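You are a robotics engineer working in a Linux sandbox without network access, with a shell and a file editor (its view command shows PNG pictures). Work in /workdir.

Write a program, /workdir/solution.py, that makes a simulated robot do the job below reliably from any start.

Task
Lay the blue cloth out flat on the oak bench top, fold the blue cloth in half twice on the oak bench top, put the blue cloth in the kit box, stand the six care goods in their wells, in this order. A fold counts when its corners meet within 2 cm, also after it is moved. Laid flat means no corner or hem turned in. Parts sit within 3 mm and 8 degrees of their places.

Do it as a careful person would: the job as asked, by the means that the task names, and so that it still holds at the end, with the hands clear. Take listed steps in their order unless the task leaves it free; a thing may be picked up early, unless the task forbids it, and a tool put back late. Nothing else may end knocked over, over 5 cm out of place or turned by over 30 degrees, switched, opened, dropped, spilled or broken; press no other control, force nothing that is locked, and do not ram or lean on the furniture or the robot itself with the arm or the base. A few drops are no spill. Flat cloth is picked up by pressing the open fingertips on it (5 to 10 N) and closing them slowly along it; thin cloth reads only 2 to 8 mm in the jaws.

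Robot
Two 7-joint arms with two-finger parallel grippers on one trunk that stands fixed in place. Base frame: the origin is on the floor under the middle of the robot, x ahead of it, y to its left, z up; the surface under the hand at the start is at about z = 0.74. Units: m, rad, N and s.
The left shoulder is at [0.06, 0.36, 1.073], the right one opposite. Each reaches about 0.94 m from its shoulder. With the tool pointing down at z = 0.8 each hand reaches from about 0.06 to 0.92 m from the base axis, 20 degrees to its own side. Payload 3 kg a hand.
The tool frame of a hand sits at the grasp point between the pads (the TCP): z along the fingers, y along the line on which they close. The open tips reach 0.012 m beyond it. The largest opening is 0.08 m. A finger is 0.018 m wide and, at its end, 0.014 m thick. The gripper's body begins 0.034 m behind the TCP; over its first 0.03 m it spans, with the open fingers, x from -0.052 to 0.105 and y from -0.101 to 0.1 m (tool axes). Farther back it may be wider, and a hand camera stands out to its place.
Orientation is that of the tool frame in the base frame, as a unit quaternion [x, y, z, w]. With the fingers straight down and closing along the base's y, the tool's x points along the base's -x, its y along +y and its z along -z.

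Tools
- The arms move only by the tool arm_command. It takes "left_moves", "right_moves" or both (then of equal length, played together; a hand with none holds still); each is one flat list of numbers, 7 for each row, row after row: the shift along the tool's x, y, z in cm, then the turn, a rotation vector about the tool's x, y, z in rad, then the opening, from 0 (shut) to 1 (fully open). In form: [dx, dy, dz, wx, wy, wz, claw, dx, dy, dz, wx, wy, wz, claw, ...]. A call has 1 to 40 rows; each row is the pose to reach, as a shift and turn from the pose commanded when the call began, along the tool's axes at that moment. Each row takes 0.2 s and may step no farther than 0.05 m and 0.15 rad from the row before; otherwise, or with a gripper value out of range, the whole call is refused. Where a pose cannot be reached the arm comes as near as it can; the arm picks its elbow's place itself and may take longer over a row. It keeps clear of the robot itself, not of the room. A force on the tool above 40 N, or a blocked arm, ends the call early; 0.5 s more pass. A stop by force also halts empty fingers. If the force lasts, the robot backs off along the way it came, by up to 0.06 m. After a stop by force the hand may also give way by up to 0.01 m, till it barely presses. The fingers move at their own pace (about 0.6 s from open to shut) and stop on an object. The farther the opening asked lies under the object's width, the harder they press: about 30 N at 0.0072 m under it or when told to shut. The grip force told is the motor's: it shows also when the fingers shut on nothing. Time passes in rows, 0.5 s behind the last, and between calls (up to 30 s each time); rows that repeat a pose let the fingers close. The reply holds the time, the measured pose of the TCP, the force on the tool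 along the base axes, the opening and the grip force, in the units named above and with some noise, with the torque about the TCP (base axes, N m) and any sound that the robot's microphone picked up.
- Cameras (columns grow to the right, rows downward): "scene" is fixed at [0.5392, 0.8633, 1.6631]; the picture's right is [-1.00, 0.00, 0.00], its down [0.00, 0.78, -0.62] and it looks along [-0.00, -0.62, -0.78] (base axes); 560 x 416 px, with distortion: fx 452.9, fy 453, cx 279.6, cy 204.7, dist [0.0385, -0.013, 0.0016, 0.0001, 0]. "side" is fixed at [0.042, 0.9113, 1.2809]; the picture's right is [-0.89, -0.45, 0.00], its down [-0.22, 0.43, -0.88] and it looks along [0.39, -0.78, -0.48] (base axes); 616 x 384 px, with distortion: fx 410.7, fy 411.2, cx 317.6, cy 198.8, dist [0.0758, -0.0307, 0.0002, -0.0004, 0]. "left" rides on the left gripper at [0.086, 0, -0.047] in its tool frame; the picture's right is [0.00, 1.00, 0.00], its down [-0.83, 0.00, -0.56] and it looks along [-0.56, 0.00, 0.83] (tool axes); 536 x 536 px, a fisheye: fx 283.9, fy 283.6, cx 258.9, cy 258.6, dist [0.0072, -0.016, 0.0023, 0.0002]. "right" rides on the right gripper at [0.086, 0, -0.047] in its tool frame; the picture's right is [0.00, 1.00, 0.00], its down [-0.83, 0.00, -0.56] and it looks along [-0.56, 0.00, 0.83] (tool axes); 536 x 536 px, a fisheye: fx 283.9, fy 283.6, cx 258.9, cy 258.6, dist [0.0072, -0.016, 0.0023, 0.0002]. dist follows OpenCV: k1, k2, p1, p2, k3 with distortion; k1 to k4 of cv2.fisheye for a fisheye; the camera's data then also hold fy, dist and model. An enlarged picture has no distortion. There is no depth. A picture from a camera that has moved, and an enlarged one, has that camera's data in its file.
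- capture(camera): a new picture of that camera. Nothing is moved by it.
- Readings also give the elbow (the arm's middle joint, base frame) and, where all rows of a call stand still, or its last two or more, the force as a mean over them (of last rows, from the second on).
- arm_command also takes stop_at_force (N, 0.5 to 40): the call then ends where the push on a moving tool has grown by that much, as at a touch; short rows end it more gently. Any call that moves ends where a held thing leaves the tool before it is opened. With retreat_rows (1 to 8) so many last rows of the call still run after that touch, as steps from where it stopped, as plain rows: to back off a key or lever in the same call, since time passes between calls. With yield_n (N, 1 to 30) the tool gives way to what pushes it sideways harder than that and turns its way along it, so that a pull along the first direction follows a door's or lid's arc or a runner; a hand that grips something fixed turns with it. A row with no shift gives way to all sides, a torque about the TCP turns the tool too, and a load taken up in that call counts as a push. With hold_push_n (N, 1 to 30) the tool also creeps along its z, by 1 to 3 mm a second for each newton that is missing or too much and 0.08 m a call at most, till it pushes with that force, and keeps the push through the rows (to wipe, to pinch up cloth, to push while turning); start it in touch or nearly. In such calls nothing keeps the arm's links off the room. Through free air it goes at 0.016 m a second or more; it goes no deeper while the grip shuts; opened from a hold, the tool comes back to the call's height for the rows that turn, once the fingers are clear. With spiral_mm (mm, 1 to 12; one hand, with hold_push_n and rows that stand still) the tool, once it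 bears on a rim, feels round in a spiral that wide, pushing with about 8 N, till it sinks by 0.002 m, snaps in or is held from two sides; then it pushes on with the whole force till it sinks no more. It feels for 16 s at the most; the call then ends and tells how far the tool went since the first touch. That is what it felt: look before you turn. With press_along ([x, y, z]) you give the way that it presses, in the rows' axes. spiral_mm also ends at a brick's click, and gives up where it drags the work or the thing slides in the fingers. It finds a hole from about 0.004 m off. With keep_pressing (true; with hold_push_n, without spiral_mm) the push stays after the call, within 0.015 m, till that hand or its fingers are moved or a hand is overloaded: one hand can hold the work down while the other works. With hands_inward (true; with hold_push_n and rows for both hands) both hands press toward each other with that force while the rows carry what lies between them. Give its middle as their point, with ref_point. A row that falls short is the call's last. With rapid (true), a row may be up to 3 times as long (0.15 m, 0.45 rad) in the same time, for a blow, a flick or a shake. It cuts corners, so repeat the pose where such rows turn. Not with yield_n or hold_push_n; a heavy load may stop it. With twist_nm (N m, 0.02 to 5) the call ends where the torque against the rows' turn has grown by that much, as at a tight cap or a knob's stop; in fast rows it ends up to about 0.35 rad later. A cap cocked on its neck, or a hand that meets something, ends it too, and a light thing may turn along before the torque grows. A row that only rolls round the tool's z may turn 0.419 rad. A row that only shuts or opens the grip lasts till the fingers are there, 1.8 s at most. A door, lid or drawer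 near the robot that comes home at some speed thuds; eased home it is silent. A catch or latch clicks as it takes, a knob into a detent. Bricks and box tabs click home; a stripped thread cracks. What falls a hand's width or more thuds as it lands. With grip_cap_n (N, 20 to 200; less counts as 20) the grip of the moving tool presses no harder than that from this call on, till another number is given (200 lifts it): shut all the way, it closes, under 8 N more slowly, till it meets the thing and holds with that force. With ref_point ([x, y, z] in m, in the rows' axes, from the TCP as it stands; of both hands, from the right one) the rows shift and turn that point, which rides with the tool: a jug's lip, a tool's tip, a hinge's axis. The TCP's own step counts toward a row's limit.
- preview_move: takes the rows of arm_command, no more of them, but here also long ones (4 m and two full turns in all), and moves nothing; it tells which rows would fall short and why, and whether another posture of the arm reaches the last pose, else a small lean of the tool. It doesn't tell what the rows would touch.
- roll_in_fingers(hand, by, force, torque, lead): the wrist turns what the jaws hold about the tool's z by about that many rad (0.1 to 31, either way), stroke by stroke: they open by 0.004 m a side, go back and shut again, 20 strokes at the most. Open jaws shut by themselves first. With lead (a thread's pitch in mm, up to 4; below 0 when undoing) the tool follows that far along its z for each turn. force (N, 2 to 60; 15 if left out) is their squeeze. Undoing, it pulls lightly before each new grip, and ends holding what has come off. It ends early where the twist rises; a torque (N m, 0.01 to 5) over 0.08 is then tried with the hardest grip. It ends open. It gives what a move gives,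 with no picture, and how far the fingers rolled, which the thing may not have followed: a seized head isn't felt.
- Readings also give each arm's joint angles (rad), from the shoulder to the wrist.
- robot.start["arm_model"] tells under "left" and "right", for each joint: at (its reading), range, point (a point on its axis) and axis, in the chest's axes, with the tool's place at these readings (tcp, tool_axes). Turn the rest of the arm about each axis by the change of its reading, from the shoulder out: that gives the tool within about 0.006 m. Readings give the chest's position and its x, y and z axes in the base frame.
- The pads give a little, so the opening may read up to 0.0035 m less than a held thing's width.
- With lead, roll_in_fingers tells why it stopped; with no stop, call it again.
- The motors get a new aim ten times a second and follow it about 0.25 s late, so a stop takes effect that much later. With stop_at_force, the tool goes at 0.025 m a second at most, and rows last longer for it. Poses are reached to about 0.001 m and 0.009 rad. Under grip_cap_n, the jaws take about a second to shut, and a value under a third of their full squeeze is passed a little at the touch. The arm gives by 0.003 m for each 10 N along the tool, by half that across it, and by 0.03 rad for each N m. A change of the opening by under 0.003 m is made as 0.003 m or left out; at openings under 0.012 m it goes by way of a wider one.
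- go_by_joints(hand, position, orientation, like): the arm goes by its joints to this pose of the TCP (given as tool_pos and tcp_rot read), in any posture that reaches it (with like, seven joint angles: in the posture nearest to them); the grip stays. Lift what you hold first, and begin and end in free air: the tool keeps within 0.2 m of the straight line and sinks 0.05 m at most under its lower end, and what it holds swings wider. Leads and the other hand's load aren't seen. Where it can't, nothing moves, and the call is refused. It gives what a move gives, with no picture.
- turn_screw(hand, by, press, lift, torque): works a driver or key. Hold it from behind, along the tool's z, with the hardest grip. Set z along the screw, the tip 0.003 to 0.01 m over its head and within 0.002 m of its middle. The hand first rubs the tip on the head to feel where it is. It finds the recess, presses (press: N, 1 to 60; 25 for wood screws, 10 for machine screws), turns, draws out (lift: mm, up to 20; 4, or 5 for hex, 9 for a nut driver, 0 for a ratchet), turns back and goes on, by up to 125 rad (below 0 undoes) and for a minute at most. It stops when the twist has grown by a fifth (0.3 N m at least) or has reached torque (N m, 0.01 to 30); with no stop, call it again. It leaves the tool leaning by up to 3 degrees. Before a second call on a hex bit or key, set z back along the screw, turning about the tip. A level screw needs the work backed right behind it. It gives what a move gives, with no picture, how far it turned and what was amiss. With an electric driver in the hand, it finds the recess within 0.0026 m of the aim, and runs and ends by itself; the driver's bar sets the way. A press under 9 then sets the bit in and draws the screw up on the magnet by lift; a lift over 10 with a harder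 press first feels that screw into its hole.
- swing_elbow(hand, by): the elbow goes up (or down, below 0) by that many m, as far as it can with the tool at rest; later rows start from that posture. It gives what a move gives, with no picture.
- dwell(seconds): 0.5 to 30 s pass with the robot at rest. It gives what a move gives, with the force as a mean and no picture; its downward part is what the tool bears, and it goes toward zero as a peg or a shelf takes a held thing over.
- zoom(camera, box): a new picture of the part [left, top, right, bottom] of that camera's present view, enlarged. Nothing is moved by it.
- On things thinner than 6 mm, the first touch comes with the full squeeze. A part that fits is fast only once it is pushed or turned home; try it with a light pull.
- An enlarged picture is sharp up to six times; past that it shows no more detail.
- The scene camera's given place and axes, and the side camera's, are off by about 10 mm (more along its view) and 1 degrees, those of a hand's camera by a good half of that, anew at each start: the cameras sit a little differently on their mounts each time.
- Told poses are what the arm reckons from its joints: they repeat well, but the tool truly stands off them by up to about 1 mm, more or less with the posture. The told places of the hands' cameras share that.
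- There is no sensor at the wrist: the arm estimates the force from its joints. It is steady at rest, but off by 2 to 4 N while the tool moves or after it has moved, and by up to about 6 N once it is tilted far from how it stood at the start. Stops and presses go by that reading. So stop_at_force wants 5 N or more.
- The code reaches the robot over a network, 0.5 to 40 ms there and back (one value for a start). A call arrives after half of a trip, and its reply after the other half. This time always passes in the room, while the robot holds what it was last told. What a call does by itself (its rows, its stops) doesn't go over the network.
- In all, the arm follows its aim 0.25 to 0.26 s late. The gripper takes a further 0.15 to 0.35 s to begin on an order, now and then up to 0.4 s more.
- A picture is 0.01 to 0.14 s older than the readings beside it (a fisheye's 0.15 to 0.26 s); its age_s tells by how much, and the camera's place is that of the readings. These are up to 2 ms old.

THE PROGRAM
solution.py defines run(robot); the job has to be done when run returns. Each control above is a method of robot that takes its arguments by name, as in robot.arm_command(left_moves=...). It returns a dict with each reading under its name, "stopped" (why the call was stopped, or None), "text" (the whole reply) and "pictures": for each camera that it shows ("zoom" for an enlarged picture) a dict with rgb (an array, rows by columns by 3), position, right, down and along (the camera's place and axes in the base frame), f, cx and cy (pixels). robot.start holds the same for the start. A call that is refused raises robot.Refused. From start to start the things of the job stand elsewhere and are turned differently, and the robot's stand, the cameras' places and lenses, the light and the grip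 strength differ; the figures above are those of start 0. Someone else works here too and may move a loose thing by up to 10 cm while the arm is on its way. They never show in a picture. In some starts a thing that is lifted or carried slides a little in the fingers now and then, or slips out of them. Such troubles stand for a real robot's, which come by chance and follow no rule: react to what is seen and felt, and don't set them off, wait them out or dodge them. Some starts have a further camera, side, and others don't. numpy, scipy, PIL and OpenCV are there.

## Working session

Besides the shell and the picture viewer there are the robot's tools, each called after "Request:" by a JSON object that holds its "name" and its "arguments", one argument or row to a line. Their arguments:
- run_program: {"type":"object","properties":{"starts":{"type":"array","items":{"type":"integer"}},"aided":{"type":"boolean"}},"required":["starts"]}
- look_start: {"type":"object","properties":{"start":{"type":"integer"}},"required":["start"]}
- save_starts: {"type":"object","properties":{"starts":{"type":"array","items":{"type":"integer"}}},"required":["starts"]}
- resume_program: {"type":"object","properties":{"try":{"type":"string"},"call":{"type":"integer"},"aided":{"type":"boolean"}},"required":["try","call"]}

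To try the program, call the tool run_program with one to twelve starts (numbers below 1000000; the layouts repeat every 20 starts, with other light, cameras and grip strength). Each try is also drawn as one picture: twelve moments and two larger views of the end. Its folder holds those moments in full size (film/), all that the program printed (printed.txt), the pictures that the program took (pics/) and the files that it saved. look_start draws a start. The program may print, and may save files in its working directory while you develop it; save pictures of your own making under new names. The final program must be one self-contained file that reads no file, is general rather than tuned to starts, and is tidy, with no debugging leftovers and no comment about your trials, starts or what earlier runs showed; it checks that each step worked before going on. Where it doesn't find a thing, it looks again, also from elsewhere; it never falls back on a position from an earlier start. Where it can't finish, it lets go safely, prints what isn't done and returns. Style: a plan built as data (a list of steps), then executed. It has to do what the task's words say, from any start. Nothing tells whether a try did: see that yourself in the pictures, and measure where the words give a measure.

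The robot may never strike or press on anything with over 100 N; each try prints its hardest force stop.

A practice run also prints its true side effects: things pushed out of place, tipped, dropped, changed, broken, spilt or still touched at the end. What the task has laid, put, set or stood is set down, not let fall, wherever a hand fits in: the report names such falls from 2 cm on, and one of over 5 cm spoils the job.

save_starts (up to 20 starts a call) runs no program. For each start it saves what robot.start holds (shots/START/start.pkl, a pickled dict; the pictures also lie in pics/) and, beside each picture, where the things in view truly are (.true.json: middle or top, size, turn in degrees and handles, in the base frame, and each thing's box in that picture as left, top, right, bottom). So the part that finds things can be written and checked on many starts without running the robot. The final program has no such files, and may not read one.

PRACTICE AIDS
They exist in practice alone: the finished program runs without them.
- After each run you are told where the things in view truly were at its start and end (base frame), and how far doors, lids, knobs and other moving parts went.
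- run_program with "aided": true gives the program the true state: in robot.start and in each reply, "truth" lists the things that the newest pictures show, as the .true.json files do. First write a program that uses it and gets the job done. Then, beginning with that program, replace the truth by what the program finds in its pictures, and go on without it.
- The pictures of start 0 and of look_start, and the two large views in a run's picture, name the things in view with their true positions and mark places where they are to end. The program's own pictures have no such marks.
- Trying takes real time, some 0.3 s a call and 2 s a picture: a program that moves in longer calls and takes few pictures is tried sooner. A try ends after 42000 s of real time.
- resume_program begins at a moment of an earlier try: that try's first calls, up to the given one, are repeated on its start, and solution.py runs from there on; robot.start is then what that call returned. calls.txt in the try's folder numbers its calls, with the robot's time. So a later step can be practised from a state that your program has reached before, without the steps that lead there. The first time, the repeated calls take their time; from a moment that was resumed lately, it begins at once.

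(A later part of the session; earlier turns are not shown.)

```bash
cd /workdir && cat src/g_cloth.py
```

```text
# ---------------------------------------------------------------- handling the cloth

TOUCH_Z = BENCH_Z + TIP + 0.006     # of the TCP, just short of pressing on the cloth
SKIM_Z = BENCH_Z + TIP + 0.0032     # the fingertips just clear one layer
PIN_Z = BENCH_Z + TIP - 0.001       # they hold it down with about 8 N
PINCH_GAP = 0.044
SWINGS = (0, -0.4, 0.4, -0.8, 0.8)


class Cloth:
    """Looks at the cloth, pinches it and lets it go."""

    def __init__(self, arms, room):
        self.arms, self.room = arms, room
        self.shape = None
        self.shunned = []           # hands and places at which a pinch has just failed

    def outline_in(self, view, grain=0.001):
        room = self.room
        low, high = room.edges[[0, 2]] + 0.003, room.edges[[1, 3]] - 0.003
        plan = view.plan(low, high, BENCH_Z + 0.002, grain)
        blue = ((warmth(plan) < -0.02) & (plan[..., 1] > plan[..., 0])).astype(np.uint8)
        box = room.bay + turned([(-0.11, -0.11), (-0.11, 0.11), (0.22, 0.11), (0.22, -0.11)], room.box_heading())
        in_box = cv2.fillConvexPoly(np.zeros_like(blue), np.int32((box - low)[:, ::-1] / grain), 1)
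        blue &= (in_box == 0) | (plan[..., 1] > 1.28 * plan[..., 0] + 3)
        found = outlines(cv2.morphologyEx(blue, cv2.MORPH_OPEN, np.ones((3, 3))), low, grain)
        outline, area = max(found, key=lambda f: f[1], default=(None, 0.0))
        return Shape(outline) if area > 0.004 else None

    def aside(self, hand):
        """Where a hand waits while the other one works on the cloth."""
        return Pose(0.58, self.room.work[1] + 0.44 * SIDE[hand], 0.96, -SIDE[hand] * np.pi / 2)

    def see(self, around=None):
        """Finds the cloth's outline from above; looks from elsewhere if it is not under the camera."""
        work = self.room.work
        if around is None:
            around = work if self.shape else work + [0, 0.15]
        for shift in ((0, 0), (0, 0.25), (0, -0.25), (0.15, 0.1), (-0.1, 0.1)):
            above = {h: view_pose(h, around - [0, 0.02 * SIDE[h]], -SIDE[h] * np.pi / 2, 0.38, 0.45) for h in HANDS}
            hand, other = sorted(HANDS, key=lambda h: norm(camera_place(above[h])[:2] - around) + 0.015 * SIDE[h])
            self.shape = self.outline_in(self.arms.look_from(hand, {other: self.aside(other), hand: above[hand]}))
            if self.shape and norm(self.shape.middle - around) < 0.13:
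                return self.shape
            around = self.shape.middle if self.shape else work + shift
        raise Trouble("the cloth is not to be seen")

    def pinch_poses(self, hand, xy, ridge, gap, swings=(0,)):
        """Poses that pinch up a ridge of about this heading at xy, the plainest first, with their cost."""
        middle, options = middle_yaw(hand, xy), []
        cramped = 4 * max(0.42 - norm(xy - SHOULDER[hand][:2]), 0.0)
        shunned = any(h == hand and norm(xy - place) < 0.01 for h, place in self.shunned)
        for flip, swing, pitch in product((0, np.pi), swings, (0, -0.15, 0.15, -0.3, 0.3, 0.45)):
            pose = pitched(xy, TOUCH_Z, wrap(ridge + flip + swing, middle), pitch, gap)
            if in_reach(hand, pose) and self.room.clearance(pose) > 0.004 and not shunned:
                options.append((cramped + 0.5 * abs(swing) + abs(pitch) + 0.03 * abs(pose.yaw - middle), pose))
        return sorted(options)

    def pinch_one(self, hand, *spot):
        options = self.pinch_poses(hand, *spot)
        if not options:
            raise Trouble(f"the {hand} hand cannot reach the cloth")
        return {hand: options[0][1]}

    def pinch_pair(self, spots, swings=(0,), turn=0.0):
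        """The cost of poses for both hands that leave room between the arms, and the poses (None if there are none)."""
        options = [[(cost, pose, arm_balls(hand, pose)) for cost, pose in self.pinch_poses(hand, *spot, swings)
                    if abs(pose.yaw + turn - middle_yaw(hand, self.room.work + [0, 0.12 * SIDE[hand]])) < 2.3]
                   for hand, spot in zip(HANDS, spots)]
        for left, right in sorted(product(*options), key=lambda pair: pair[0][0] + pair[1][0]):
            if room_between(left[2], right[2]) > 0.029:
                return left[0] + right[0], dict(left=left[1], right=right[1])
        return np.inf, None

    def come_down(self, poses):
        """Brings the fingertips to just over the cloth, two hands from outside; an idle hand steps aside."""
        if not poses:
            raise Trouble("the hands cannot both reach the cloth")
        arms = self.arms
        self.shunned += [(h, xy_of(p)) for h, p in poses.items()]
        ways = {h: arms.route(h, self.aside(h)) for h in HANDS}
        for hand, pose in poses.items():
            outside, above = (within_reach(hand, shifted(pose, by, 0.09)) for by in (apart(poses, hand), (0, 0)))
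            ways[hand] = arms.route(hand, outside._replace(z=CLEAR_Z)) + [above, pose._replace(z=pose.z + 0.012)]
        arms.go(ways)
        arms.go({h: [p] for h, p in poses.items()}, step=0.012)

    def pinch(self, poses, drifts=None, force=9):
        """Presses the open fingertips on the cloth and shuts them slowly, drifting so that no hem is strained."""
        arms = self.arms
        self.come_down(poses)
        arms.move({h: [shifted(p, drifts[h] * k if drifts else (0, 0))._replace(gap=p.gap * (1 - k))
                       for k in np.linspace(0, 1, 9)] for h, p in poses.items()}, lead=3, rest=6, hold_push_n=force)
        self.lift(poses, 0.03)
        self.check_hold(poses)

    def gather(self, poses):
        """Pushes up an arch of cloth and shuts the fingers on it once they are off the bench, so that it stays upright."""
        arms = self.arms
        self.come_down(poses)
        arms.move({h: [p] for h, p in poses.items()}, rest=5, hold_push_n=20)
        arms.move({h: [p._replace(z=arms.pose(h).z, gap=gap) for gap in np.linspace(p.gap, 0.028, 4)]
                   for h, p in poses.items()}, lead=2, rest=5, hold_push_n=20)
        self.lift(poses, 0.016, step=0.006, rest=1)
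        arms.set_gap(poses, 0.0)
        self.check_hold(poses)

    def lift(self, hands, height, **options):
        self.arms.move({h: [shifted(self.arms.pose(h), (0, 0), height)] for h in hands}, **options)

    def check_hold(self, hands):
        if min(map(self.arms.gap, hands)) < 0.0007:
            raise Trouble("the cloth is not in the fingers")
        self.shunned = []

    def press_and_slide(self, slides, gap):
        """Presses on the cloth while the hands slide and the fingers open; eases off slowly, or it would snap back."""
        arms = self.arms
        poses = {h: arms.pose(h) for h in slides}
        arms.move({h: [shifted(p, slides[h] * k)._replace(gap=p.gap + (gap - p.gap) * k) for k in np.linspace(0, 1, 6)]
                   for h, p in poses.items()}, lead=3, rest=2, hold_push_n=6)
        self.lift(slides, 0.0035, step=0.0006)
        self.rise(slides)
        self.shunned = []

    def rise(self, hands):
        poses = {h: self.arms.pose(h) for h in hands}
        self.arms.go({h: [within_reach(h, shifted(p, by, dz)) for by, dz in (((0, 0), 0.05), (apart(poses, h), 0.09))]
                      for h, p in poses.items()}, step=0.025)

    def carry(self, poses, stations, width=None):
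        """The ways of one hand, or of two as a pair, through stations (middle, height over the bench, turn so far)."""
        ways = {hand: [] for hand in poses}
        for (middle, height, turn), (hand, pose) in product(stations, poses.items()):
            offset = xy_of(pose) - middle_of(poses)
            xy = middle + turned(offset * width / 2 / norm(offset) if width else offset, turn)
            moved = Pose(*xy, BENCH_Z + height, pose.yaw + turn, *turned(pose[4:6], turn), 0.0)
            ways[hand].append(within_reach(hand, moved))
        return ways

    def let_go(self):
        """Lowers the cloth if it hangs from a hand, opens the fingers and takes the hands away."""
        arms = self.arms
        holding = [h for h in HANDS if arms.asked_gap[h] == 0 and arms.gap(h) > 0.0007]
        if holding:
            arms.move({h: [within_reach(h, arms.pose(h)._replace(z=min(arms.pose(h).z, BENCH_Z + 0.05)))] for h in holding})
            arms.set_gap(holding, 0.04)
        arms.part_hands()


def middle_of(poses):
    return np.mean([xy_of(pose) for pose in poses.values()], axis=0)


def apart(poses, hand):
    """A step away from the other hand, if there is one: the longer, the closer they are."""
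    offset = xy_of(poses[hand]) - middle_of(poses)
    return (len(poses) - 1) * np.clip(0.15 - norm(offset), 0.02, 0.09) * unit(heading(offset))


# ---------------------------------------------------------------- spreading the cloth

class Spreader:
    """Works on the cloth until it lies flat."""

    def __init__(self, cloth):
        self.cloth, self.arms, self.room = cloth, cloth.arms, cloth.room
        self.begin()

    def begin(self):
        self.held = []              # the places at which the cloth was last let go
        self.over = False           # whether it was turned over then, which leaves the held hem turned in
        self.strokes = []           # their directions, since then
        self.brushed = []           # the tips that were brushed, since then
        self.flap_lays = 0          # how many times in a row a corner has stayed turned in
        self.largest = 0.0          # the share of its area that has shown at best
        self.stalls = 0             # how often in a row that has not grown

    def spread(self, rounds=70):
        self.begin()
        for _ in range(rounds):
            try:
                shape = self.cloth.see()
                if shape.is_flat():
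                    return
                flaps = sorted(shape.flaps(), key=self.times_brushed)
                if flaps and self.times_brushed(flaps[0]) < 2 and len(self.brushed) < 5:
                    self.brush(flaps[0])
                elif shape.is_nearly_square() and not flaps and not self.over and len(self.strokes) < 4:
                    self.smooth(shape)
                else:
                    self.rehang(shape)
            except Trouble as trouble:
                print("while spreading the cloth:", trouble)
                self.cloth.let_go()
        raise Trouble("the cloth does not lie flat")

    def times_brushed(self, tip):
        return sum(norm(tip.xy - xy) < 0.07 for xy in self.brushed)

    def rehang(self, shape):
        """Hangs the cloth by two corners and lays it down; where that has not helped, it takes other holds."""
        self.stalls = 0 if shape.share > self.largest + 0.04 else self.stalls + 1
        self.largest, self.strokes, self.brushed = max(self.largest, shape.share), [], []
        if shape.lies_open():
            self.flap_lays = self.flap_lays + 1 if shape.flaps() else 0
        over = bool(shape.flaps()) and self.flap_lays % 2 == 0 and not self.over
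        doubled = shape.share < 0.65
        stuck = self.stalls >= (4 if shape.share < 0.7 else 9)
        dislike = 3.0 if self.over else 0.9 + 0.25 * max(self.stalls - 1, 0) if self.stalls > doubled else 0.0
        poses = not stuck and self.best_pair(shape, dislike, deep=doubled and self.stalls % 2)
        if poses:
            self.stretch_and_lay(shape, poses, over)
            self.held, self.over = [xy_of(self.arms.pose(hand)) for hand in HANDS], over
        else:
            self.begin()
            self.tow(shape, aloft=stuck)

    def best_pair(self, shape, dislike, deep):
        """The poses for the two vertices that are most worth holding, or None; the last holds count less by `dislike`."""
        pairs = [(pair_merit(shape, a, b) - dislike * sum(norm(v.xy - xy) < 0.08 for v in (a, b) for xy in self.held), a, b)
                 for a, b in permutations(shape.vertices, 2)
                 if norm(a.xy - b.xy) > 0.13 and abs(wrap(heading(a.xy - b.xy) - np.pi / 2)) < 1.62]
        best = (max((pair[0] for pair in pairs), default=0) - 1.5 - dislike * len(self.held), None)
        for merit, a, b in sorted(pairs, key=lambda pair: -pair[0]):
            if merit < best[0]:
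                break
            spots = [spot_at(a, b, deep), spot_at(b, a, deep)]
            turn = wrap(np.pi / 2 - heading(spots[0][0] - spots[1][0]))
            cost, poses = self.cloth.pinch_pair(spots, SWINGS, turn)
            best = max(best, (merit - 0.8 * cost - 0.25 * abs(turn), poses), key=lambda option: option[0])
        return best[1]

    def tow(self, shape, aloft):
        """Drags the cloth to the work square; from the box's side, or if it is there already, it goes through the air."""
        cloth, work = self.cloth, self.room.work
        way = work - shape.middle
        hand = "right" if way[1] > 0.12 else "left"
        aloft = aloft or hand == "right" or norm(way) < 0.05
        ahead = shape.points[np.argmax((shape.points - shape.middle) @ way
                                       - 3 * np.abs(cross(shape.points - shape.middle, way)))]
        xy = shape.middle + (0.6 if aloft or shape.share > 0.4 else 0.1) * (ahead - shape.middle)
        poses = cloth.pinch_one(hand, xy, heading(way), 0.05, (0, -0.5, 0.5, -1.0, 1.0))
        cloth.pinch(poses)
        if aloft:
            stations = [(xy, 0.30, 0), (work + [0.13, 0], 0.28, 0), (work - [0.11, 0], 0.03, 0)]
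        else:
            stations = [(xy + way, 0.045, 0), (xy + way, 0.03, 0)]
        self.arms.go(cloth.carry(poses, stations), within=0.04)
        self.arms.set_gap([hand], 0.05)

    def stretch_and_lay(self, shape, poses, over):
        """Hangs the cloth from both hands, draws it taut and lays it down behind them, the other way up if `over`."""
        arms, cloth = self.arms, self.cloth
        across = xy_of(poses["left"]) - xy_of(poses["right"])
        turn = wrap(np.pi / 2 - heading(across))
        way = np.array([np.sign(cross(across, shape.middle - middle_of(poses))) * (-1 if over else 1), 0])
        give = {h: SIDE[h] * PINCH_GAP / 2 * abs(cross(unit(p.yaw), across)) / norm(across) for h, p in poses.items()}
        cloth.pinch(poses, {h: -give[h] * across / norm(across) * (norm(across) > 0.2) for h in HANDS})
        middle, end = middle_of(poses), self.room.work + way * (CLOTH_SIDE / 2 - (0.03 if over else 0.052))
        start = np.minimum(end - 0.33 * way + [0, 0.02], 0.80)
        arms.go(cloth.carry(poses, [(middle + (start - middle) * k ** 2, 0.10 + 0.21 * k ** 0.5, turn * k)
                                    for k in np.linspace(0.1, 1, 5)], arms.span()), within=0.04)
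        arms.move(cloth.carry(poses, [(start, 0.31, turn)], 0.35), step=0.005, stop_at_force=6)
        width = arms.span() - 0.005
        end[1] += max(0.0, width - 0.27) * 0.7
        slope = ((0, 0.29), (0.35, 0.235), (1, 0.028), (1, 0.028 if over else TOUCH_Z - BENCH_Z))
        arms.go(cloth.carry(poses, [(start + (end - start) * k, height, turn) for k, height in slope], width), step=0.035)
        if over:
            arms.set_gap(HANDS, PINCH_GAP)
            cloth.rise(HANDS)
        else:
            cloth.press_and_slide({h: 0.6 * PINCH_GAP * way + [0, give[h]] for h in HANDS}, PINCH_GAP)

    def on_line(self, places, way):
        """Shut fingers just over two places on a line: the poses, and the hands in the order of the places."""
        hands = HANDS if places[0][1] > places[1][1] else HANDS[::-1]
        poses = self.cloth.pinch_pair([(places[hands.index(h)], heading(way), 0.0) for h in HANDS], SWINGS)[1]
        self.cloth.come_down(poses)
        return poses, hands

    def brush(self, tip):
        """Holds the cloth down with one hand while the other brushes a turned-in corner outward, lower the second time."""
        z = SKIM_Z - 0.0017 * self.times_brushed(tip)
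        self.brushed.append(tip.xy)
        start = tip.xy - (2 * tip.short + 0.022) * tip.outward
        poses, (brush, pin) = self.on_line([start, start - 0.19 * tip.outward], tip.outward)
        ways = {pin: [poses[pin]._replace(z=PIN_Z)],
                brush: [poses[brush], poses[brush]._replace(z=z + 0.001),
                        *(shifted(poses[brush], reach * tip.outward)._replace(z=z) for reach in (0.012, 2 * tip.short + 0.034))]}
        self.arms.move(ways, step=0.008)
        self.cloth.rise(poses)
        self.cloth.shunned = []

    def smooth(self, shape):
        """Strokes two opposite tips outward, presses them down and draws their diagonal straight."""
        def need(ends):
            across = ends[0].xy - ends[1].xy
            return -norm(across) - 0.008 * sum(abs(across @ way) > 0.3 for way in self.strokes)

        ends = max((shape.corners[i::2] for i in (0, 1)), key=need)
        way = unit(heading(ends[0].xy - ends[1].xy))
        self.strokes.append(way)
        poses, hands = self.on_line([ends[0].xy - 0.055 * way, ends[1].xy + 0.055 * way], way)
        outward = dict(zip(hands, (way, -way)))
        self.arms.go({h: [shifted(p, reach * outward[h], -0.002) for reach in (0, 0.032)] for h, p in poses.items()}, step=0.008)
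        slack = CLOTH_SIDE * np.sqrt(2) - norm(ends[0].xy - ends[1].xy)
        self.cloth.press_and_slide({h: outward[h] * np.clip(slack / 2 + 0.002, 0.003, 0.04) for h in HANDS}, 0.0)


def spot_at(vertex, other, deep):
    """Where to pinch a vertex, the heading of the ridge, and the opening: along its hem, or a sharp vertex's bisector."""
    if deep or vertex.angle < 1.2:
        return vertex.xy + (0.055 if deep else 0.035) * unit(vertex.inward), vertex.inward, PINCH_GAP
    leg = leg_towards(vertex, other)
    along = 0.017 + max(0.055 / np.tan(vertex.angle), 0.0)
    return vertex.xy + turned((along, 0.033 * np.sign(wrap(vertex.inward - leg))), leg), leg, PINCH_GAP


# ---------------------------------------------------------------- folding the cloth and putting it away

SCOOP_GAP = 0.034
SCOOP_DEPTH = 0.022             # of the finger that stands on the pack, from the pack's edge
TO_THE_RIGHT = np.array([0.0, -1.0])


def scoop_spot(shape, facing):
    """Where open fingers stand astride the pack's edge that faces this way, and that edge's own outward direction."""
    a, b = sorted((corner.xy for corner in shape.corners), key=lambda xy: xy @ facing)[2:]
    middle, way = (a + b) / 2, unit(wrap(heading(a - b) + np.pi / 2, heading(facing), np.pi))
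    edge = shape.points[np.abs(cross(shape.points - middle, way)) < 0.01]
    return middle + way * (((edge - middle) @ way).max() - SCOOP_DEPTH + SCOOP_GAP / 2), way


class Folder:
    """Folds the flat cloth twice and draws it into the box."""

    def __init__(self, cloth):
        self.cloth, self.arms, self.room = cloth, cloth.arms, cloth.room

    def hang_and_lay(self, poses, lifts, turn, end, way, sweep, height):
        """Lifts the cloth by a fold until both halves hang, and lays them down together, the fold leading."""
        arms, cloth = self.arms, self.cloth
        start = end - way * sweep
        arms.go(cloth.carry(poses, [*lifts, (start, 0.17, turn)]), step=0.025, rest=2)
        cloth.check_hold(poses)
        arms.go(cloth.carry(poses, [(start, height, turn), (end - 0.13 * way, 0.105, turn),
                                    (end - 0.015 * way, 0.03, turn), (end, 0.021, turn)]), step=0.025)

    def fold_first(self):
        """Pinches the middle line near both hems and lays the halves down towards the robot."""
        arms, cloth, work, way = self.arms, self.cloth, self.room.work, unit(np.pi)
        centre, lines = cloth.shape.middle_lines()
        line = max(lines, key=lambda line: abs(line[1]))
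        line = line * np.sign(line[1]) * (1 - PINCH_GAP / norm(line))
        poses = cloth.pinch_pair([(centre + SIDE[h] * line / 2, heading(line), PINCH_GAP) for h in HANDS])[1]
        cloth.pinch(poses)
        self.hang_and_lay(poses, [(centre, 0.17, 0)], np.pi / 2 - heading(line), work + 0.085 * way, way, 0.26, 0.15)
        arms.set_gap(poses, 0.03)
        arms.go({h: [within_reach(h, shifted(arms.pose(h), way * 0.03, 0.02))] for h in poses}, step=0.02)
        cloth.rise(poses)
        if not cloth.see(work).is_oblong(CLOTH_SIDE / 2, CLOTH_SIDE, 0.012):
            raise Trouble("the halves do not lie on each other")

    def lay_pack(self, poses, lifts, turn, sweep):
        """Lays what the left hand holds down beside the box, the fold towards it, and looks at it."""
        cloth, bay = self.cloth, self.room.bay
        end = np.array([bay[0], max(bay[1] + BAY_SIDE / 2 + 0.08, 0.0)])
        self.hang_and_lay(poses, lifts, turn, end, TO_THE_RIGHT, sweep, 0.16)
        self.arms.set_gap(poses, 0.02)
        cloth.rise(poses)
        if not cloth.see(end - 0.06 * TO_THE_RIGHT).is_oblong(CLOTH_SIDE / 2, CLOTH_SIDE / 2, 0.022):
            raise Trouble("the quarters do not lie on each other")

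    def fold_second(self):
        """Gathers both plies at the middle of the oblong and lays its halves down together."""
        cloth = self.cloth
        centre, lines = cloth.shape.middle_lines()
        ridge = wrap(heading(min(lines, key=norm)), 0, np.pi)
        poses = cloth.pinch_one("left", centre, ridge, FULL_GAP)
        cloth.gather(poses)
        self.lay_pack(poses, [(centre, 0.17, 0)], -ridge, 0.29)

    def scoop(self, hand, pose, way):
        poses = {hand: shifted(pose, (0, 0), 0.004)}
        self.cloth.pinch(poses, {hand: -way * SCOOP_GAP / 2}, force=6)
        return poses

    def stow(self):
        """Scoops up the pack's fold with the right hand and draws the pack over the rim into the box."""
        arms, cloth, room = self.arms, self.cloth, self.room
        room.look_at_box()
        into = unit(room.box_heading())
        xy, way = scoop_spot(cloth.shape, into)
        turn = wrap(heading(into) - heading(way))
        stations = [(xy + 0.015 * way, 0.055, 0)] + [
            (room.bay + into * along, height, turn)
            for along, height in ((-0.11, 0.067), (-0.02, 0.067), (0.045, 0.028), (0.062, 0.023))]
        options = [(min(room.goods_clearance(p) for p in cloth.carry({"right": pose}, stations)["right"]), cost, pose)
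                   for cost, pose in cloth.pinch_poses("right", xy, heading(way) + np.pi / 2, SCOOP_GAP)]
        if not options:
            raise Trouble("the right hand cannot reach the pack")
        poses = self.scoop("right", min(options, key=lambda option: option[1] - 50 * min(option[0], 0.015))[2], way)
        arms.go(cloth.carry(poses, stations), step=0.02)
        arms.set_gap(poses, 0.024)
        cloth.rise(poses)
        room.look_at_box()
        self.check_stowed()

    def check_stowed(self, within=0.012):
        room = self.room
        shape = self.cloth.see(room.bay)
        if np.abs(turned(shape.points - room.bay, -room.box_heading())).max() > BAY_SIDE / 2:
            raise Trouble("the cloth is not inside the box")
        if not shape.is_oblong(CLOTH_SIDE / 2, CLOTH_SIDE / 2, within):
            raise Trouble("the cloth has not stayed folded")
```

```bash
cd /workdir && cat src/a_core.py src/b_bench.py
```

```text
"""Spread a cloth, fold it twice, put it in the kit box and stand six care goods in their wells."""
from collections import Counter, namedtuple
from contextlib import suppress
from functools import partial
from itertools import chain, permutations, product

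import cv2
import numpy as np
from scipy.optimize import least_squares, minimize
from scipy.spatial.transform import Rotation

HANDS = ("left", "right")
SHOULDER = {"left": np.array([0.06, 0.36, 1.073]), "right": np.array([0.06, -0.36, 1.073])}
SIDE = {"left": 1, "right": -1}
UPPER_ARM, FOREARM = 0.3266, 0.3928
ELBOW_KINKS = (0.2554, 0.2116)  # how far these two stand off the arm's line when the joints read 0
BENCH_Z = 0.74
TIP = 0.012                     # the fingertips reach this far beyond the TCP
FULL_GAP = 0.08
CLEAR_Z = 0.90                  # a TCP this high passes over everything on the bench
CAMERA_ON_TOOL = np.array([0.086, 0.0, -0.047])

# yaw: the way the hand's camera faces; lean: the way the fingers point (rad); gap: jaw opening
Pose = namedtuple("Pose", "x y z yaw lean_x lean_y gap", defaults=(0.0, 0.0, 0.0, FULL_GAP))


class Trouble(Exception):
    """A motion or a step did not come out as planned."""


# ---------------------------------------------------------------- geometry

def unit(angle):
    return np.array([np.cos(angle), np.sin(angle)])


def heading(v):
    return float(np.arctan2(v[1], v[0]))


def norm(v):
    return np.linalg.norm(v, axis=-1)


def wrap(angle, centre=0.0, period=2 * np.pi):
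    return (angle - centre + period / 2) % period - period / 2 + centre


def turned(v, angle):
    return np.asarray(v) @ np.array([unit(angle), unit(angle + np.pi / 2)])


def at_height(xy, z):
    xy = np.asarray(xy, float)
    return np.concatenate([xy, np.broadcast_to(z, xy.shape[:-1])[..., None]], -1)


def xy_of(pose):
    return np.array(pose[:2])


def shifted(pose, by, dz=0.0):
    return pose._replace(x=pose.x + by[0], y=pose.y + by[1], z=pose.z + dz)


def rotation_of(pose):
    return (Rotation.from_rotvec([pose.lean_y, -pose.lean_x, 0])
            * Rotation.from_euler("z", pose.yaw) * Rotation.from_quat([0, 1, 0, 0]))


def middle_yaw(hand, xy):
    """The yaw at which the last joint is in the middle of its range."""
    return heading(np.asarray(xy) - SHOULDER[hand][:2]) - SIDE[hand] * np.pi / 4


def wrist_of(hand, pose):
    """From the shoulder to the wrist, with the elbow up."""
    along = rotation_of(pose).apply([0, 0, 1])
    flange = np.array(pose[:3]) - 0.21 * along - SHOULDER[hand]
    outward = at_height(unit(heading(flange)), 0.0)
    outward -= along * (outward @ along)
    return flange - 0.088 * outward / norm(outward)


def posture(hand, pose):
    """The joint angles for a pose, with the elbow over the line from the shoulder to the hand; rough if it leans aside."""
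    def angle(a, b, opposite):
        return np.arccos(np.clip((a * a + b * b - opposite ** 2) / (2 * a * b), -1, 1))

    wrist, outward = wrist_of(hand, pose), heading(xy_of(pose) - SHOULDER[hand][:2])
    shoulder = np.arctan2(wrist[:2] @ unit(outward), wrist[2]) - angle(UPPER_ARM, norm(wrist), FOREARM) - ELBOW_KINKS[0]
    elbow = np.pi - angle(UPPER_ARM, FOREARM, norm(wrist)) + sum(ELBOW_KINKS)
    return [-SIDE[hand] * outward, shoulder, 0, elbow, 0, np.pi - shoulder - elbow - unit(outward) @ pose[4:6],
            SIDE[hand] * (pose.yaw - outward)]


def in_reach(hand, pose):
    return (0.222 < norm(wrist_of(hand, pose)) < 0.70 and abs(pose.yaw - middle_yaw(hand, pose[:2])) < 2.65
            and posture(hand, pose)[5] > -0.55)


def within_reach(hand, pose):
    """The pose, leant towards or away from the shoulder as little as it takes to reach it."""
    outward = unit(heading(xy_of(pose) - SHOULDER[hand][:2]))
    for lean in sorted(np.arange(-0.7, 0.9, 0.05), key=abs):
        leant = pose._replace(lean_x=pose.lean_x + lean * outward[0], lean_y=pose.lean_y + lean * outward[1])
        if 0.235 < norm(wrist_of(hand, leant)) < 0.69:
            return leant
    return pose


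def arm_balls(hand, pose):
    """Balls that cover a hand and its forearm, as rows of x, y, z and radius."""
    on_tool = np.array([(0, y, -0.065, 0.04) for y in np.linspace(-0.07, 0.07, 5)]
                       + [(x, 0, -0.055, 0.027) for x in (-0.028, 0.05, 0.085)]
                       + [(0, 0, z, 0.055) for z in (-0.13, -0.17, -0.21, -0.25)])
    wrist = wrist_of(hand, pose)
    sag = np.sqrt(max(0.365 ** 2 - norm(wrist / 2) ** 2, 0.0))
    forearm = SHOULDER[hand] + np.linspace(wrist, 0.45 * wrist + [0, 0, sag], 8)
    return np.vstack([np.c_[rotation_of(pose).apply(on_tool[:, :3]) + pose[:3], on_tool[:, 3]],
                      at_height(forearm, 0.075)])


def room_between(a, b):
    """The least room between two sets of balls."""
    return (norm(a[:, None, :3] - b[:, :3]) - a[:, 3:] - b[:, 3]).min()


def pitched(xy, z, yaw, pitch, gap=FULL_GAP):
    """A pose whose fingers lean about the line on which they close; above 0 away from the camera."""
    return Pose(*xy, z, yaw, *(pitch * unit(yaw)), gap)


def pitch_of(pose):
    return float(unit(pose.yaw) @ pose[4:6])


def hand_points(pose):
    """Points over the underside of a hand: fingers, body and camera."""
    fingers = [(x, side * (pose.gap / 2 + t * thick), z) for x in (-0.009, 0.009) for side in (-1, 1)
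               for t in (0, 0.5, 1) for z, thick in ((TIP, 0.014), (-0.008, 0.014), (-0.022, 0.026))]
    body = list(product(np.linspace(-0.033, 0.033, 5), np.linspace(-0.103, 0.103, 14), [-0.034]))
    stalks = list(product([-0.052, 0.066, 0.085, 0.105], [-0.025, 0, 0.025], [-0.034]))
    wrist = [(*(0.06 * unit(a)), -0.12) for a in np.arange(8) * np.pi / 4]
    return rotation_of(pose).apply(fingers + body + stalks + wrist) + pose[:3]


def clearance(pose, posts, walls):
    """The least room between a hand and the walls or upright posts (rows of x, y, radius, top)."""
    points = hand_points(pose)
    room = np.maximum(norm(points[:, None, :2] - posts[:, :2]) - posts[:, 2], points[:, 2:] - posts[:, 3])
    return min(room.min(initial=1.0), walls[0] - points[:, 0].max(), points[:, 1].min() - walls[1],
               points[:, 2].min(where=np.arange(len(points)) >= 36, initial=1.0) - BENCH_Z)


def camera_place(pose):
    return rotation_of(pose).apply(CAMERA_ON_TOOL) + pose[:3]


def view_pose(hand, xy, yaw, height, lean=0.3):
    """The pose that puts the hand's camera at this height as nearly over xy as it gets, looking nearly straight down."""
    pose = pitched((0, 0), 0, yaw, -lean)
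    x, y, z = at_height(xy, BENCH_Z + height) - camera_place(pose)
    pose = pose._replace(x=x, y=y, z=z)
    outward = unit(heading(xy_of(pose) - SHOULDER[hand][:2]))
    nearby = (shifted(pose, by * outward) for by in sorted(np.arange(-0.7, 0.3, 0.01), key=abs))
    return next((near for near in nearby if 0.25 < norm(wrist_of(hand, near)) < 0.67), pose)


# ---------------------------------------------------------------- cameras

OAK = np.array([190.0, 155.0, 110.0])


def balanced(rgb):
    """The picture, smoothed a little and scaled so that the bench top has its usual colour."""
    image = cv2.GaussianBlur(np.asarray(rgb, np.float32), (0, 0), 0.7)
    r, g, b = np.moveaxis(image, -1, 0)
    oak = (r > 50) & (r > g) & (g > 1.08 * b) & (r > 1.25 * b)
    gain = OAK / np.median(image[oak], axis=0) if oak.sum() > 500 else 1.0
    return (image * gain).astype(np.float32)


def warmth(colour):
    """About 0.26 on oak, near 0 on grey things, below 0 on blue ones."""
    return (colour[..., 0] - colour[..., 2]) / (colour[..., 0] + colour[..., 2] + 10)


def largest_blob(mask):
    _, labels, stats, _ = cv2.connectedComponentsWithStats(mask.astype(np.uint8))
    return labels == 1 + np.argmax(stats[1:, cv2.CC_STAT_AREA]) if len(stats) > 1 else labels > 0


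def outlines(mask, low, grain):
    """The outer outlines of a plan's mask, as places, with their areas."""
    found = cv2.findContours(mask.astype(np.uint8), cv2.RETR_EXTERNAL, cv2.CHAIN_APPROX_NONE)[0]
    return [(c[:, 0, ::-1] * grain + low, cv2.contourArea(c) * grain ** 2) for c in found]


class View:
    """A picture of a hand's fisheye camera, with the means to go between pixels and places."""

    def __init__(self, picture, mount=np.zeros(6)):
        self.picture = picture
        self.colour = balanced(picture["rgb"])
        self.hsv = cv2.cvtColor(self.colour, cv2.COLOR_RGB2HSV)
        self.focal = np.array([picture["f"], picture.get("fy", picture["f"])])
        self.centre = np.array([picture["cx"], picture["cy"]])
        self.lens = np.r_[picture["dist"][::-1], 1.0]
        self.remount(mount)

    def remount(self, mount):
        """Corrects the told camera place by a shift and a turn, both in the camera's axes."""
        told = np.array([self.picture[k] for k in ("right", "down", "along")], float).T
        self.origin = np.array(self.picture["position"], float) + told @ mount[:3]
        self.axes = told @ Rotation.from_rotvec(mount[3:]).as_matrix()

    def pixels(self, points):
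        d = (np.asarray(points, float) - self.origin) @ self.axes
        r = np.maximum(norm(d[..., :2]), 1e-9)
        angle = np.minimum(np.arctan2(r, d[..., 2]), 1.5)
        bent = angle * np.polyval(self.lens, angle ** 2)
        return self.centre + self.focal * d[..., :2] * (bent / r)[..., None]

    def rays(self, pixels):
        d = (np.asarray(pixels, float) - self.centre) / self.focal
        bent = np.maximum(norm(d), 1e-9)
        angle = bent
        for _ in range(5):
            angle = bent / np.polyval(self.lens, angle ** 2)
        return at_height(d * (np.sin(angle) / bent)[..., None], np.cos(angle)) @ self.axes.T

    def places(self, pixels, z):
        """Where the rays of these pixels meet the level plane at height z."""
        rays = self.rays(pixels)
        return self.origin[:2] + rays[..., :2] * (z - self.origin[2]) / np.minimum(rays[..., 2:], -1e-3)

    def sample(self, image, points):
        """The values of an image-sized array at a two-dimensional array of points."""
        uv = self.pixels(points).astype(np.float32)
        return cv2.remap(image, uv[..., 0], uv[..., 1], cv2.INTER_LINEAR)

    def plan(self, low, high, z, grain):
        """The level plane at height z seen from above: cell [i, j] lies at low + grain * (i, j)."""
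        grid = np.meshgrid(*(np.arange(a, b, grain) for a, b in zip(low, high)), indexing="ij")
        return self.sample(self.colour, at_height(np.stack(grid, -1), z))


# ---------------------------------------------------------------- arms

class Arms:
    """Moves the hands through poses given in the base frame and keeps the latest readings."""

    def __init__(self, robot):
        self.robot = robot
        self.readings = dict(robot.start)
        self.asked_gap = {h: FULL_GAP if self.gap(h) > FULL_GAP / 2 else 0.0 for h in HANDS}
        self.mount = {h: np.zeros(6) for h in HANDS}
        self.walls = (np.inf, -np.inf)          # x of the wall ahead, y of the wall on the right

    def call(self, control, **arguments):
        try:
            reply = getattr(self.robot, control)(**arguments)
        except self.robot.Refused as refusal:
            raise Trouble(f"{control} was refused: {refusal}")
        self.readings.update(reply)
        return reply

    def gap(self, hand):
        return float(self.readings[hand + "_opening"])

    def force(self, hand):
        return np.array(self.readings[hand + "_force"], float)

    def pose(self, hand):
        position = self.readings[hand + "_tool_pos"]
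        rotation = Rotation.from_quat(self.readings[hand + "_tcp_rot"])
        along = rotation.apply([0, 0, 1])
        lean = unit(heading(along)) * np.arctan2(norm(along[:2]), -along[2])
        upright = Rotation.from_rotvec([-lean[1], lean[0], 0]) * rotation
        yaw = wrap(heading(upright.apply([-1, 0, 0])), middle_yaw(hand, position[:2]))
        return Pose(*position, yaw, *lean, self.asked_gap[hand])

    def span(self):
        return norm(xy_of(self.pose("left")) - xy_of(self.pose("right")))

    def look(self, hand):
        return View(self.call("capture", camera=hand)["pictures"][hand], self.mount[hand])

    def rows(self, hand, poses):
        now = self.pose(hand)
        back = rotation_of(now).inv()
        return [round(float(v), 5) for p in poses
                for v in (*back.apply(np.subtract(p[:3], now[:3])) * 100,
                          *(back * rotation_of(p)).as_rotvec(), np.clip(p.gap / FULL_GAP, 0, 1))]

    def move(self, ways, step=0.045, lead=0, rest=0, **options):
        """Takes each hand through its list of poses, together. Returns why it stopped, or None."""
        last = {h: self.pose(h) for h in ways}
        paths = {h: [last[h]] * lead for h in ways}
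        for i in range(max(map(len, ways.values()))):
            goal = {h: way[min(i, len(way) - 1)] for h, way in ways.items()}
            change = {h: np.subtract(goal[h], last[h]) for h in ways}
            count = int(np.ceil(max(max(norm(c[:3]) / step, norm(c[3:6]) / 0.13) for c in change.values())))
            if count == 0 and (i == 0 or any(c[6] for c in change.values())):
                count = 1
            for h in ways:
                paths[h] += [Pose(*(last[h] + change[h] * (k + 1) / count))._replace(gap=goal[h].gap)
                             for k in range(count)]
            last = goal
        paths = {h: path + path[-1:] * rest for h, path in paths.items()}
        rows = 40 if all(np.ptp([p.yaw for p in path]) < 2.6 for path in paths.values()) else 20
        for i in range(0, max(map(len, paths.values())), rows):
            part = {h: path[i:i + rows] for h, path in paths.items()}
            reply = self.call("arm_command", **{h + "_moves": self.rows(h, part[h]) for h in ways}, **options)
            self.asked_gap.update({h: part[h][-1].gap for h in ways})
            if reply["stopped"]:
                return reply["stopped"]
        return None

    def go(self, ways, within=0.015, **options):
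        """Like move, but the hands have to arrive."""
        stopped = self.move(ways, **options)
        if stopped:
            raise Trouble(f"stopped on the way: {stopped}")
        for hand, way in ways.items():
            miss = np.subtract(self.pose(hand), way[-1])
            if norm(miss[:3]) > within or norm(miss[3:6]) > 10 * within:
                raise Trouble(f"the {hand} hand fell short")

    def route(self, hand, goal):
        """Up, off the walls, round the shoulder rather than past it, and down to the goal."""
        def inside(pose):
            return pose._replace(x=min(pose.x, self.walls[0] - 0.14), y=max(pose.y, self.walls[1] + 0.14))

        start, end = (p._replace(z=max(p.z, CLEAR_Z)) for p in (self.pose(hand), goal))
        half = Pose(*np.add(inside(start), inside(end)) / 2)._replace(gap=goal.gap)
        out = [xy_of(p) - SHOULDER[hand][:2] for p in (half, start, end)]
        detour = max(0.0, min(0.36, (norm(out[1]) + norm(out[2])) / 2) - norm(out[0]))
        return [start, inside(start), shifted(half, unit(heading(out[0])) * detour), inside(end), end, goal]

    def travel(self, goals, **options):
        self.go({h: self.route(h, goal) for h, goal in goals.items()}, **options)

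    def reach(self, goal, **options):
        """Takes the right hand there. Beside the wall it turns first, by its joints: turning on the way swings the elbow out."""
        start, inside = self.route("right", goal)[:2]
        turn = goal.yaw - middle_yaw("right", goal[:2]) - inside.yaw + middle_yaw("right", inside[:2])
        if self.has_strayed("right") or abs(turn) > 0.6 and self.walls[1] > SHOULDER["right"][1] - 0.3:
            inside = inside._replace(z=max(inside.z, CLEAR_Z + 0.04))
            self.go({"right": [start, inside]}, **options)
            self.by_joints("right", inside._replace(yaw=inside.yaw + turn))
        self.travel({"right": goal}, **options)

    def has_strayed(self, hand):
        """Whether the elbow is off to one side."""
        return abs(self.readings[hand + "_joint angles"][2]) > 0.45

    def by_joints(self, hand, pose):
        with suppress(Trouble):
            self.call("go_by_joints", hand=hand, position=[float(v) for v in pose[:3]],
                      orientation=rotation_of(pose).as_quat().tolist(), like=[float(v) for v in posture(hand, pose)])

    def look_from(self, hand, poses):
        """A picture of this hand's camera, once the hands are at about these poses, high over the bench."""
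        self.travel(poses, within=0.06, rest=1)
        view = self.look(hand)
        for moved in filter(self.has_strayed, poses):
            self.by_joints(moved, self.pose(moved))
        return view

    def park_left(self):
        if norm(np.subtract(self.pose("left"), parked("left"))[:4]) > 0.05:
            self.travel({"left": parked("left")}, within=0.06)

    def part_hands(self):
        """Moves the hands up and away from each other, as far as they will go."""
        across = unit(heading(xy_of(self.pose("left")) - xy_of(self.pose("right")))) + [0, 1]
        for hand in HANDS * 2:
            self.move({hand: [shifted(self.pose(hand), 0.02 * SIDE[hand] * across, 0.03)]})

    def set_gap(self, hands, gap, **options):
        self.move({h: [self.pose(h)._replace(gap=gap)] for h in hands}, **options)


def parked(hand):
    return Pose(0.56, 0.38 * SIDE[hand], 1.02)


# ---------------------------------------------------------------- the bench, and the cameras' mounts

OUTWARD = np.array([[-1.0, 0.0], [1.0, 0.0], [0.0, -1.0], [0.0, 1.0]])     # near, far, right, left edge


def rough_edges(views):
    """How far the oak top extends along each outward direction."""
    extents = []
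    for view in views:
        rows, columns = np.nonzero(largest_blob(warmth(view.colour) > 0.16))
        if len(rows) > 2000:
            places = view.places(np.c_[columns, rows], BENCH_Z)
            places = places[norm(places - view.origin[:2]) < 0.7]
            extents.append(np.percentile(places @ OUTWARD.T, 99.9, axis=0))
    if len(extents) < 4:
        raise Trouble("the bench top is not in view")
    return np.sort(extents, axis=0)[-2]


def edge_pixels(view, edges, k):
    """Pixels that lie on one edge of the bench top."""
    out, along = OUTWARD[k], OUTWARD[3 if k < 2 else 1]
    low, high = (-edges[2], edges[3]) if k < 2 else (-edges[0], edges[1])
    across = edges[k] + np.arange(-0.04, 0.04, 0.0005)
    points = np.arange(low + 0.02, high - 0.02, 0.005)[:, None, None] * along + across[:, None] * out
    strip = view.sample(view.colour, at_height(points, BENCH_Z))
    drop = -cv2.Sobel(cv2.GaussianBlur(strip[..., 0] - strip[..., 2], (0, 0), 2), -1, 1, 0)
    at = 20 + np.argmax(drop[:, 20:-20], axis=1)
    line = np.arange(len(at))
    pixels = view.pixels(at_height(points[line, at], BENCH_Z))
    near = norm(points[line, at] - view.origin[:2]) < 2.2 * (view.origin[2] - BENCH_Z)
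    good = ((warmth(strip[line, at - 16]) > 0.18) & (warmth(strip[line, at + 16]) < 0.12)
            & (norm(pixels - view.centre) < 0.53 * len(view.colour)) & near
            & (pixels.min(1) > 8) & (pixels.max(1) < len(view.colour) - 8)
            & (view.origin[:2] @ out < edges[k] - 0.02))
    return pixels[good]


def calibrate(views):
    """The error of each hand camera's mount, and the bench's edges, from views at several yaws."""
    edges = rough_edges([v for hand in HANDS for v in views[hand]])
    seen = [(view, k, edge_pixels(view, edges, k)) for hand in HANDS for view in views[hand] for k in range(4)]

    def misses(x):
        for hand, mount in zip(HANDS, x[:12].reshape(2, 6)):
            for view in views[hand]:
                view.remount(mount)
        outward = OUTWARD @ np.array([unit(x[16]), unit(x[16] + np.pi / 2)])
        off = [x[:12] / 0.01]
        for view, k, pixels in seen:
            normal = at_height(outward[k] * (view.origin[2] - BENCH_Z), x[12 + k] - view.origin[:2] @ outward[k])
            off.append(view.rays(pixels) @ normal * view.focal[0] / norm(normal))
        return np.concatenate(off)

    x = start = np.r_[np.zeros(12), edges, 0.0]
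    for tolerance in (6.0, 1.5, 0.5):
        x = least_squares(misses, x, bounds=(start - 0.05, start + 0.05), loss="cauchy", f_scale=tolerance,
                          x_scale=0.01).x
    if np.median(np.abs(misses(x))) > 1.0:
        raise Trouble("the bench's edges do not agree between the views")
    return dict(zip(HANDS, x[:12].reshape(2, 6))), x[12:16] * [-1, 1, -1, 1]
```

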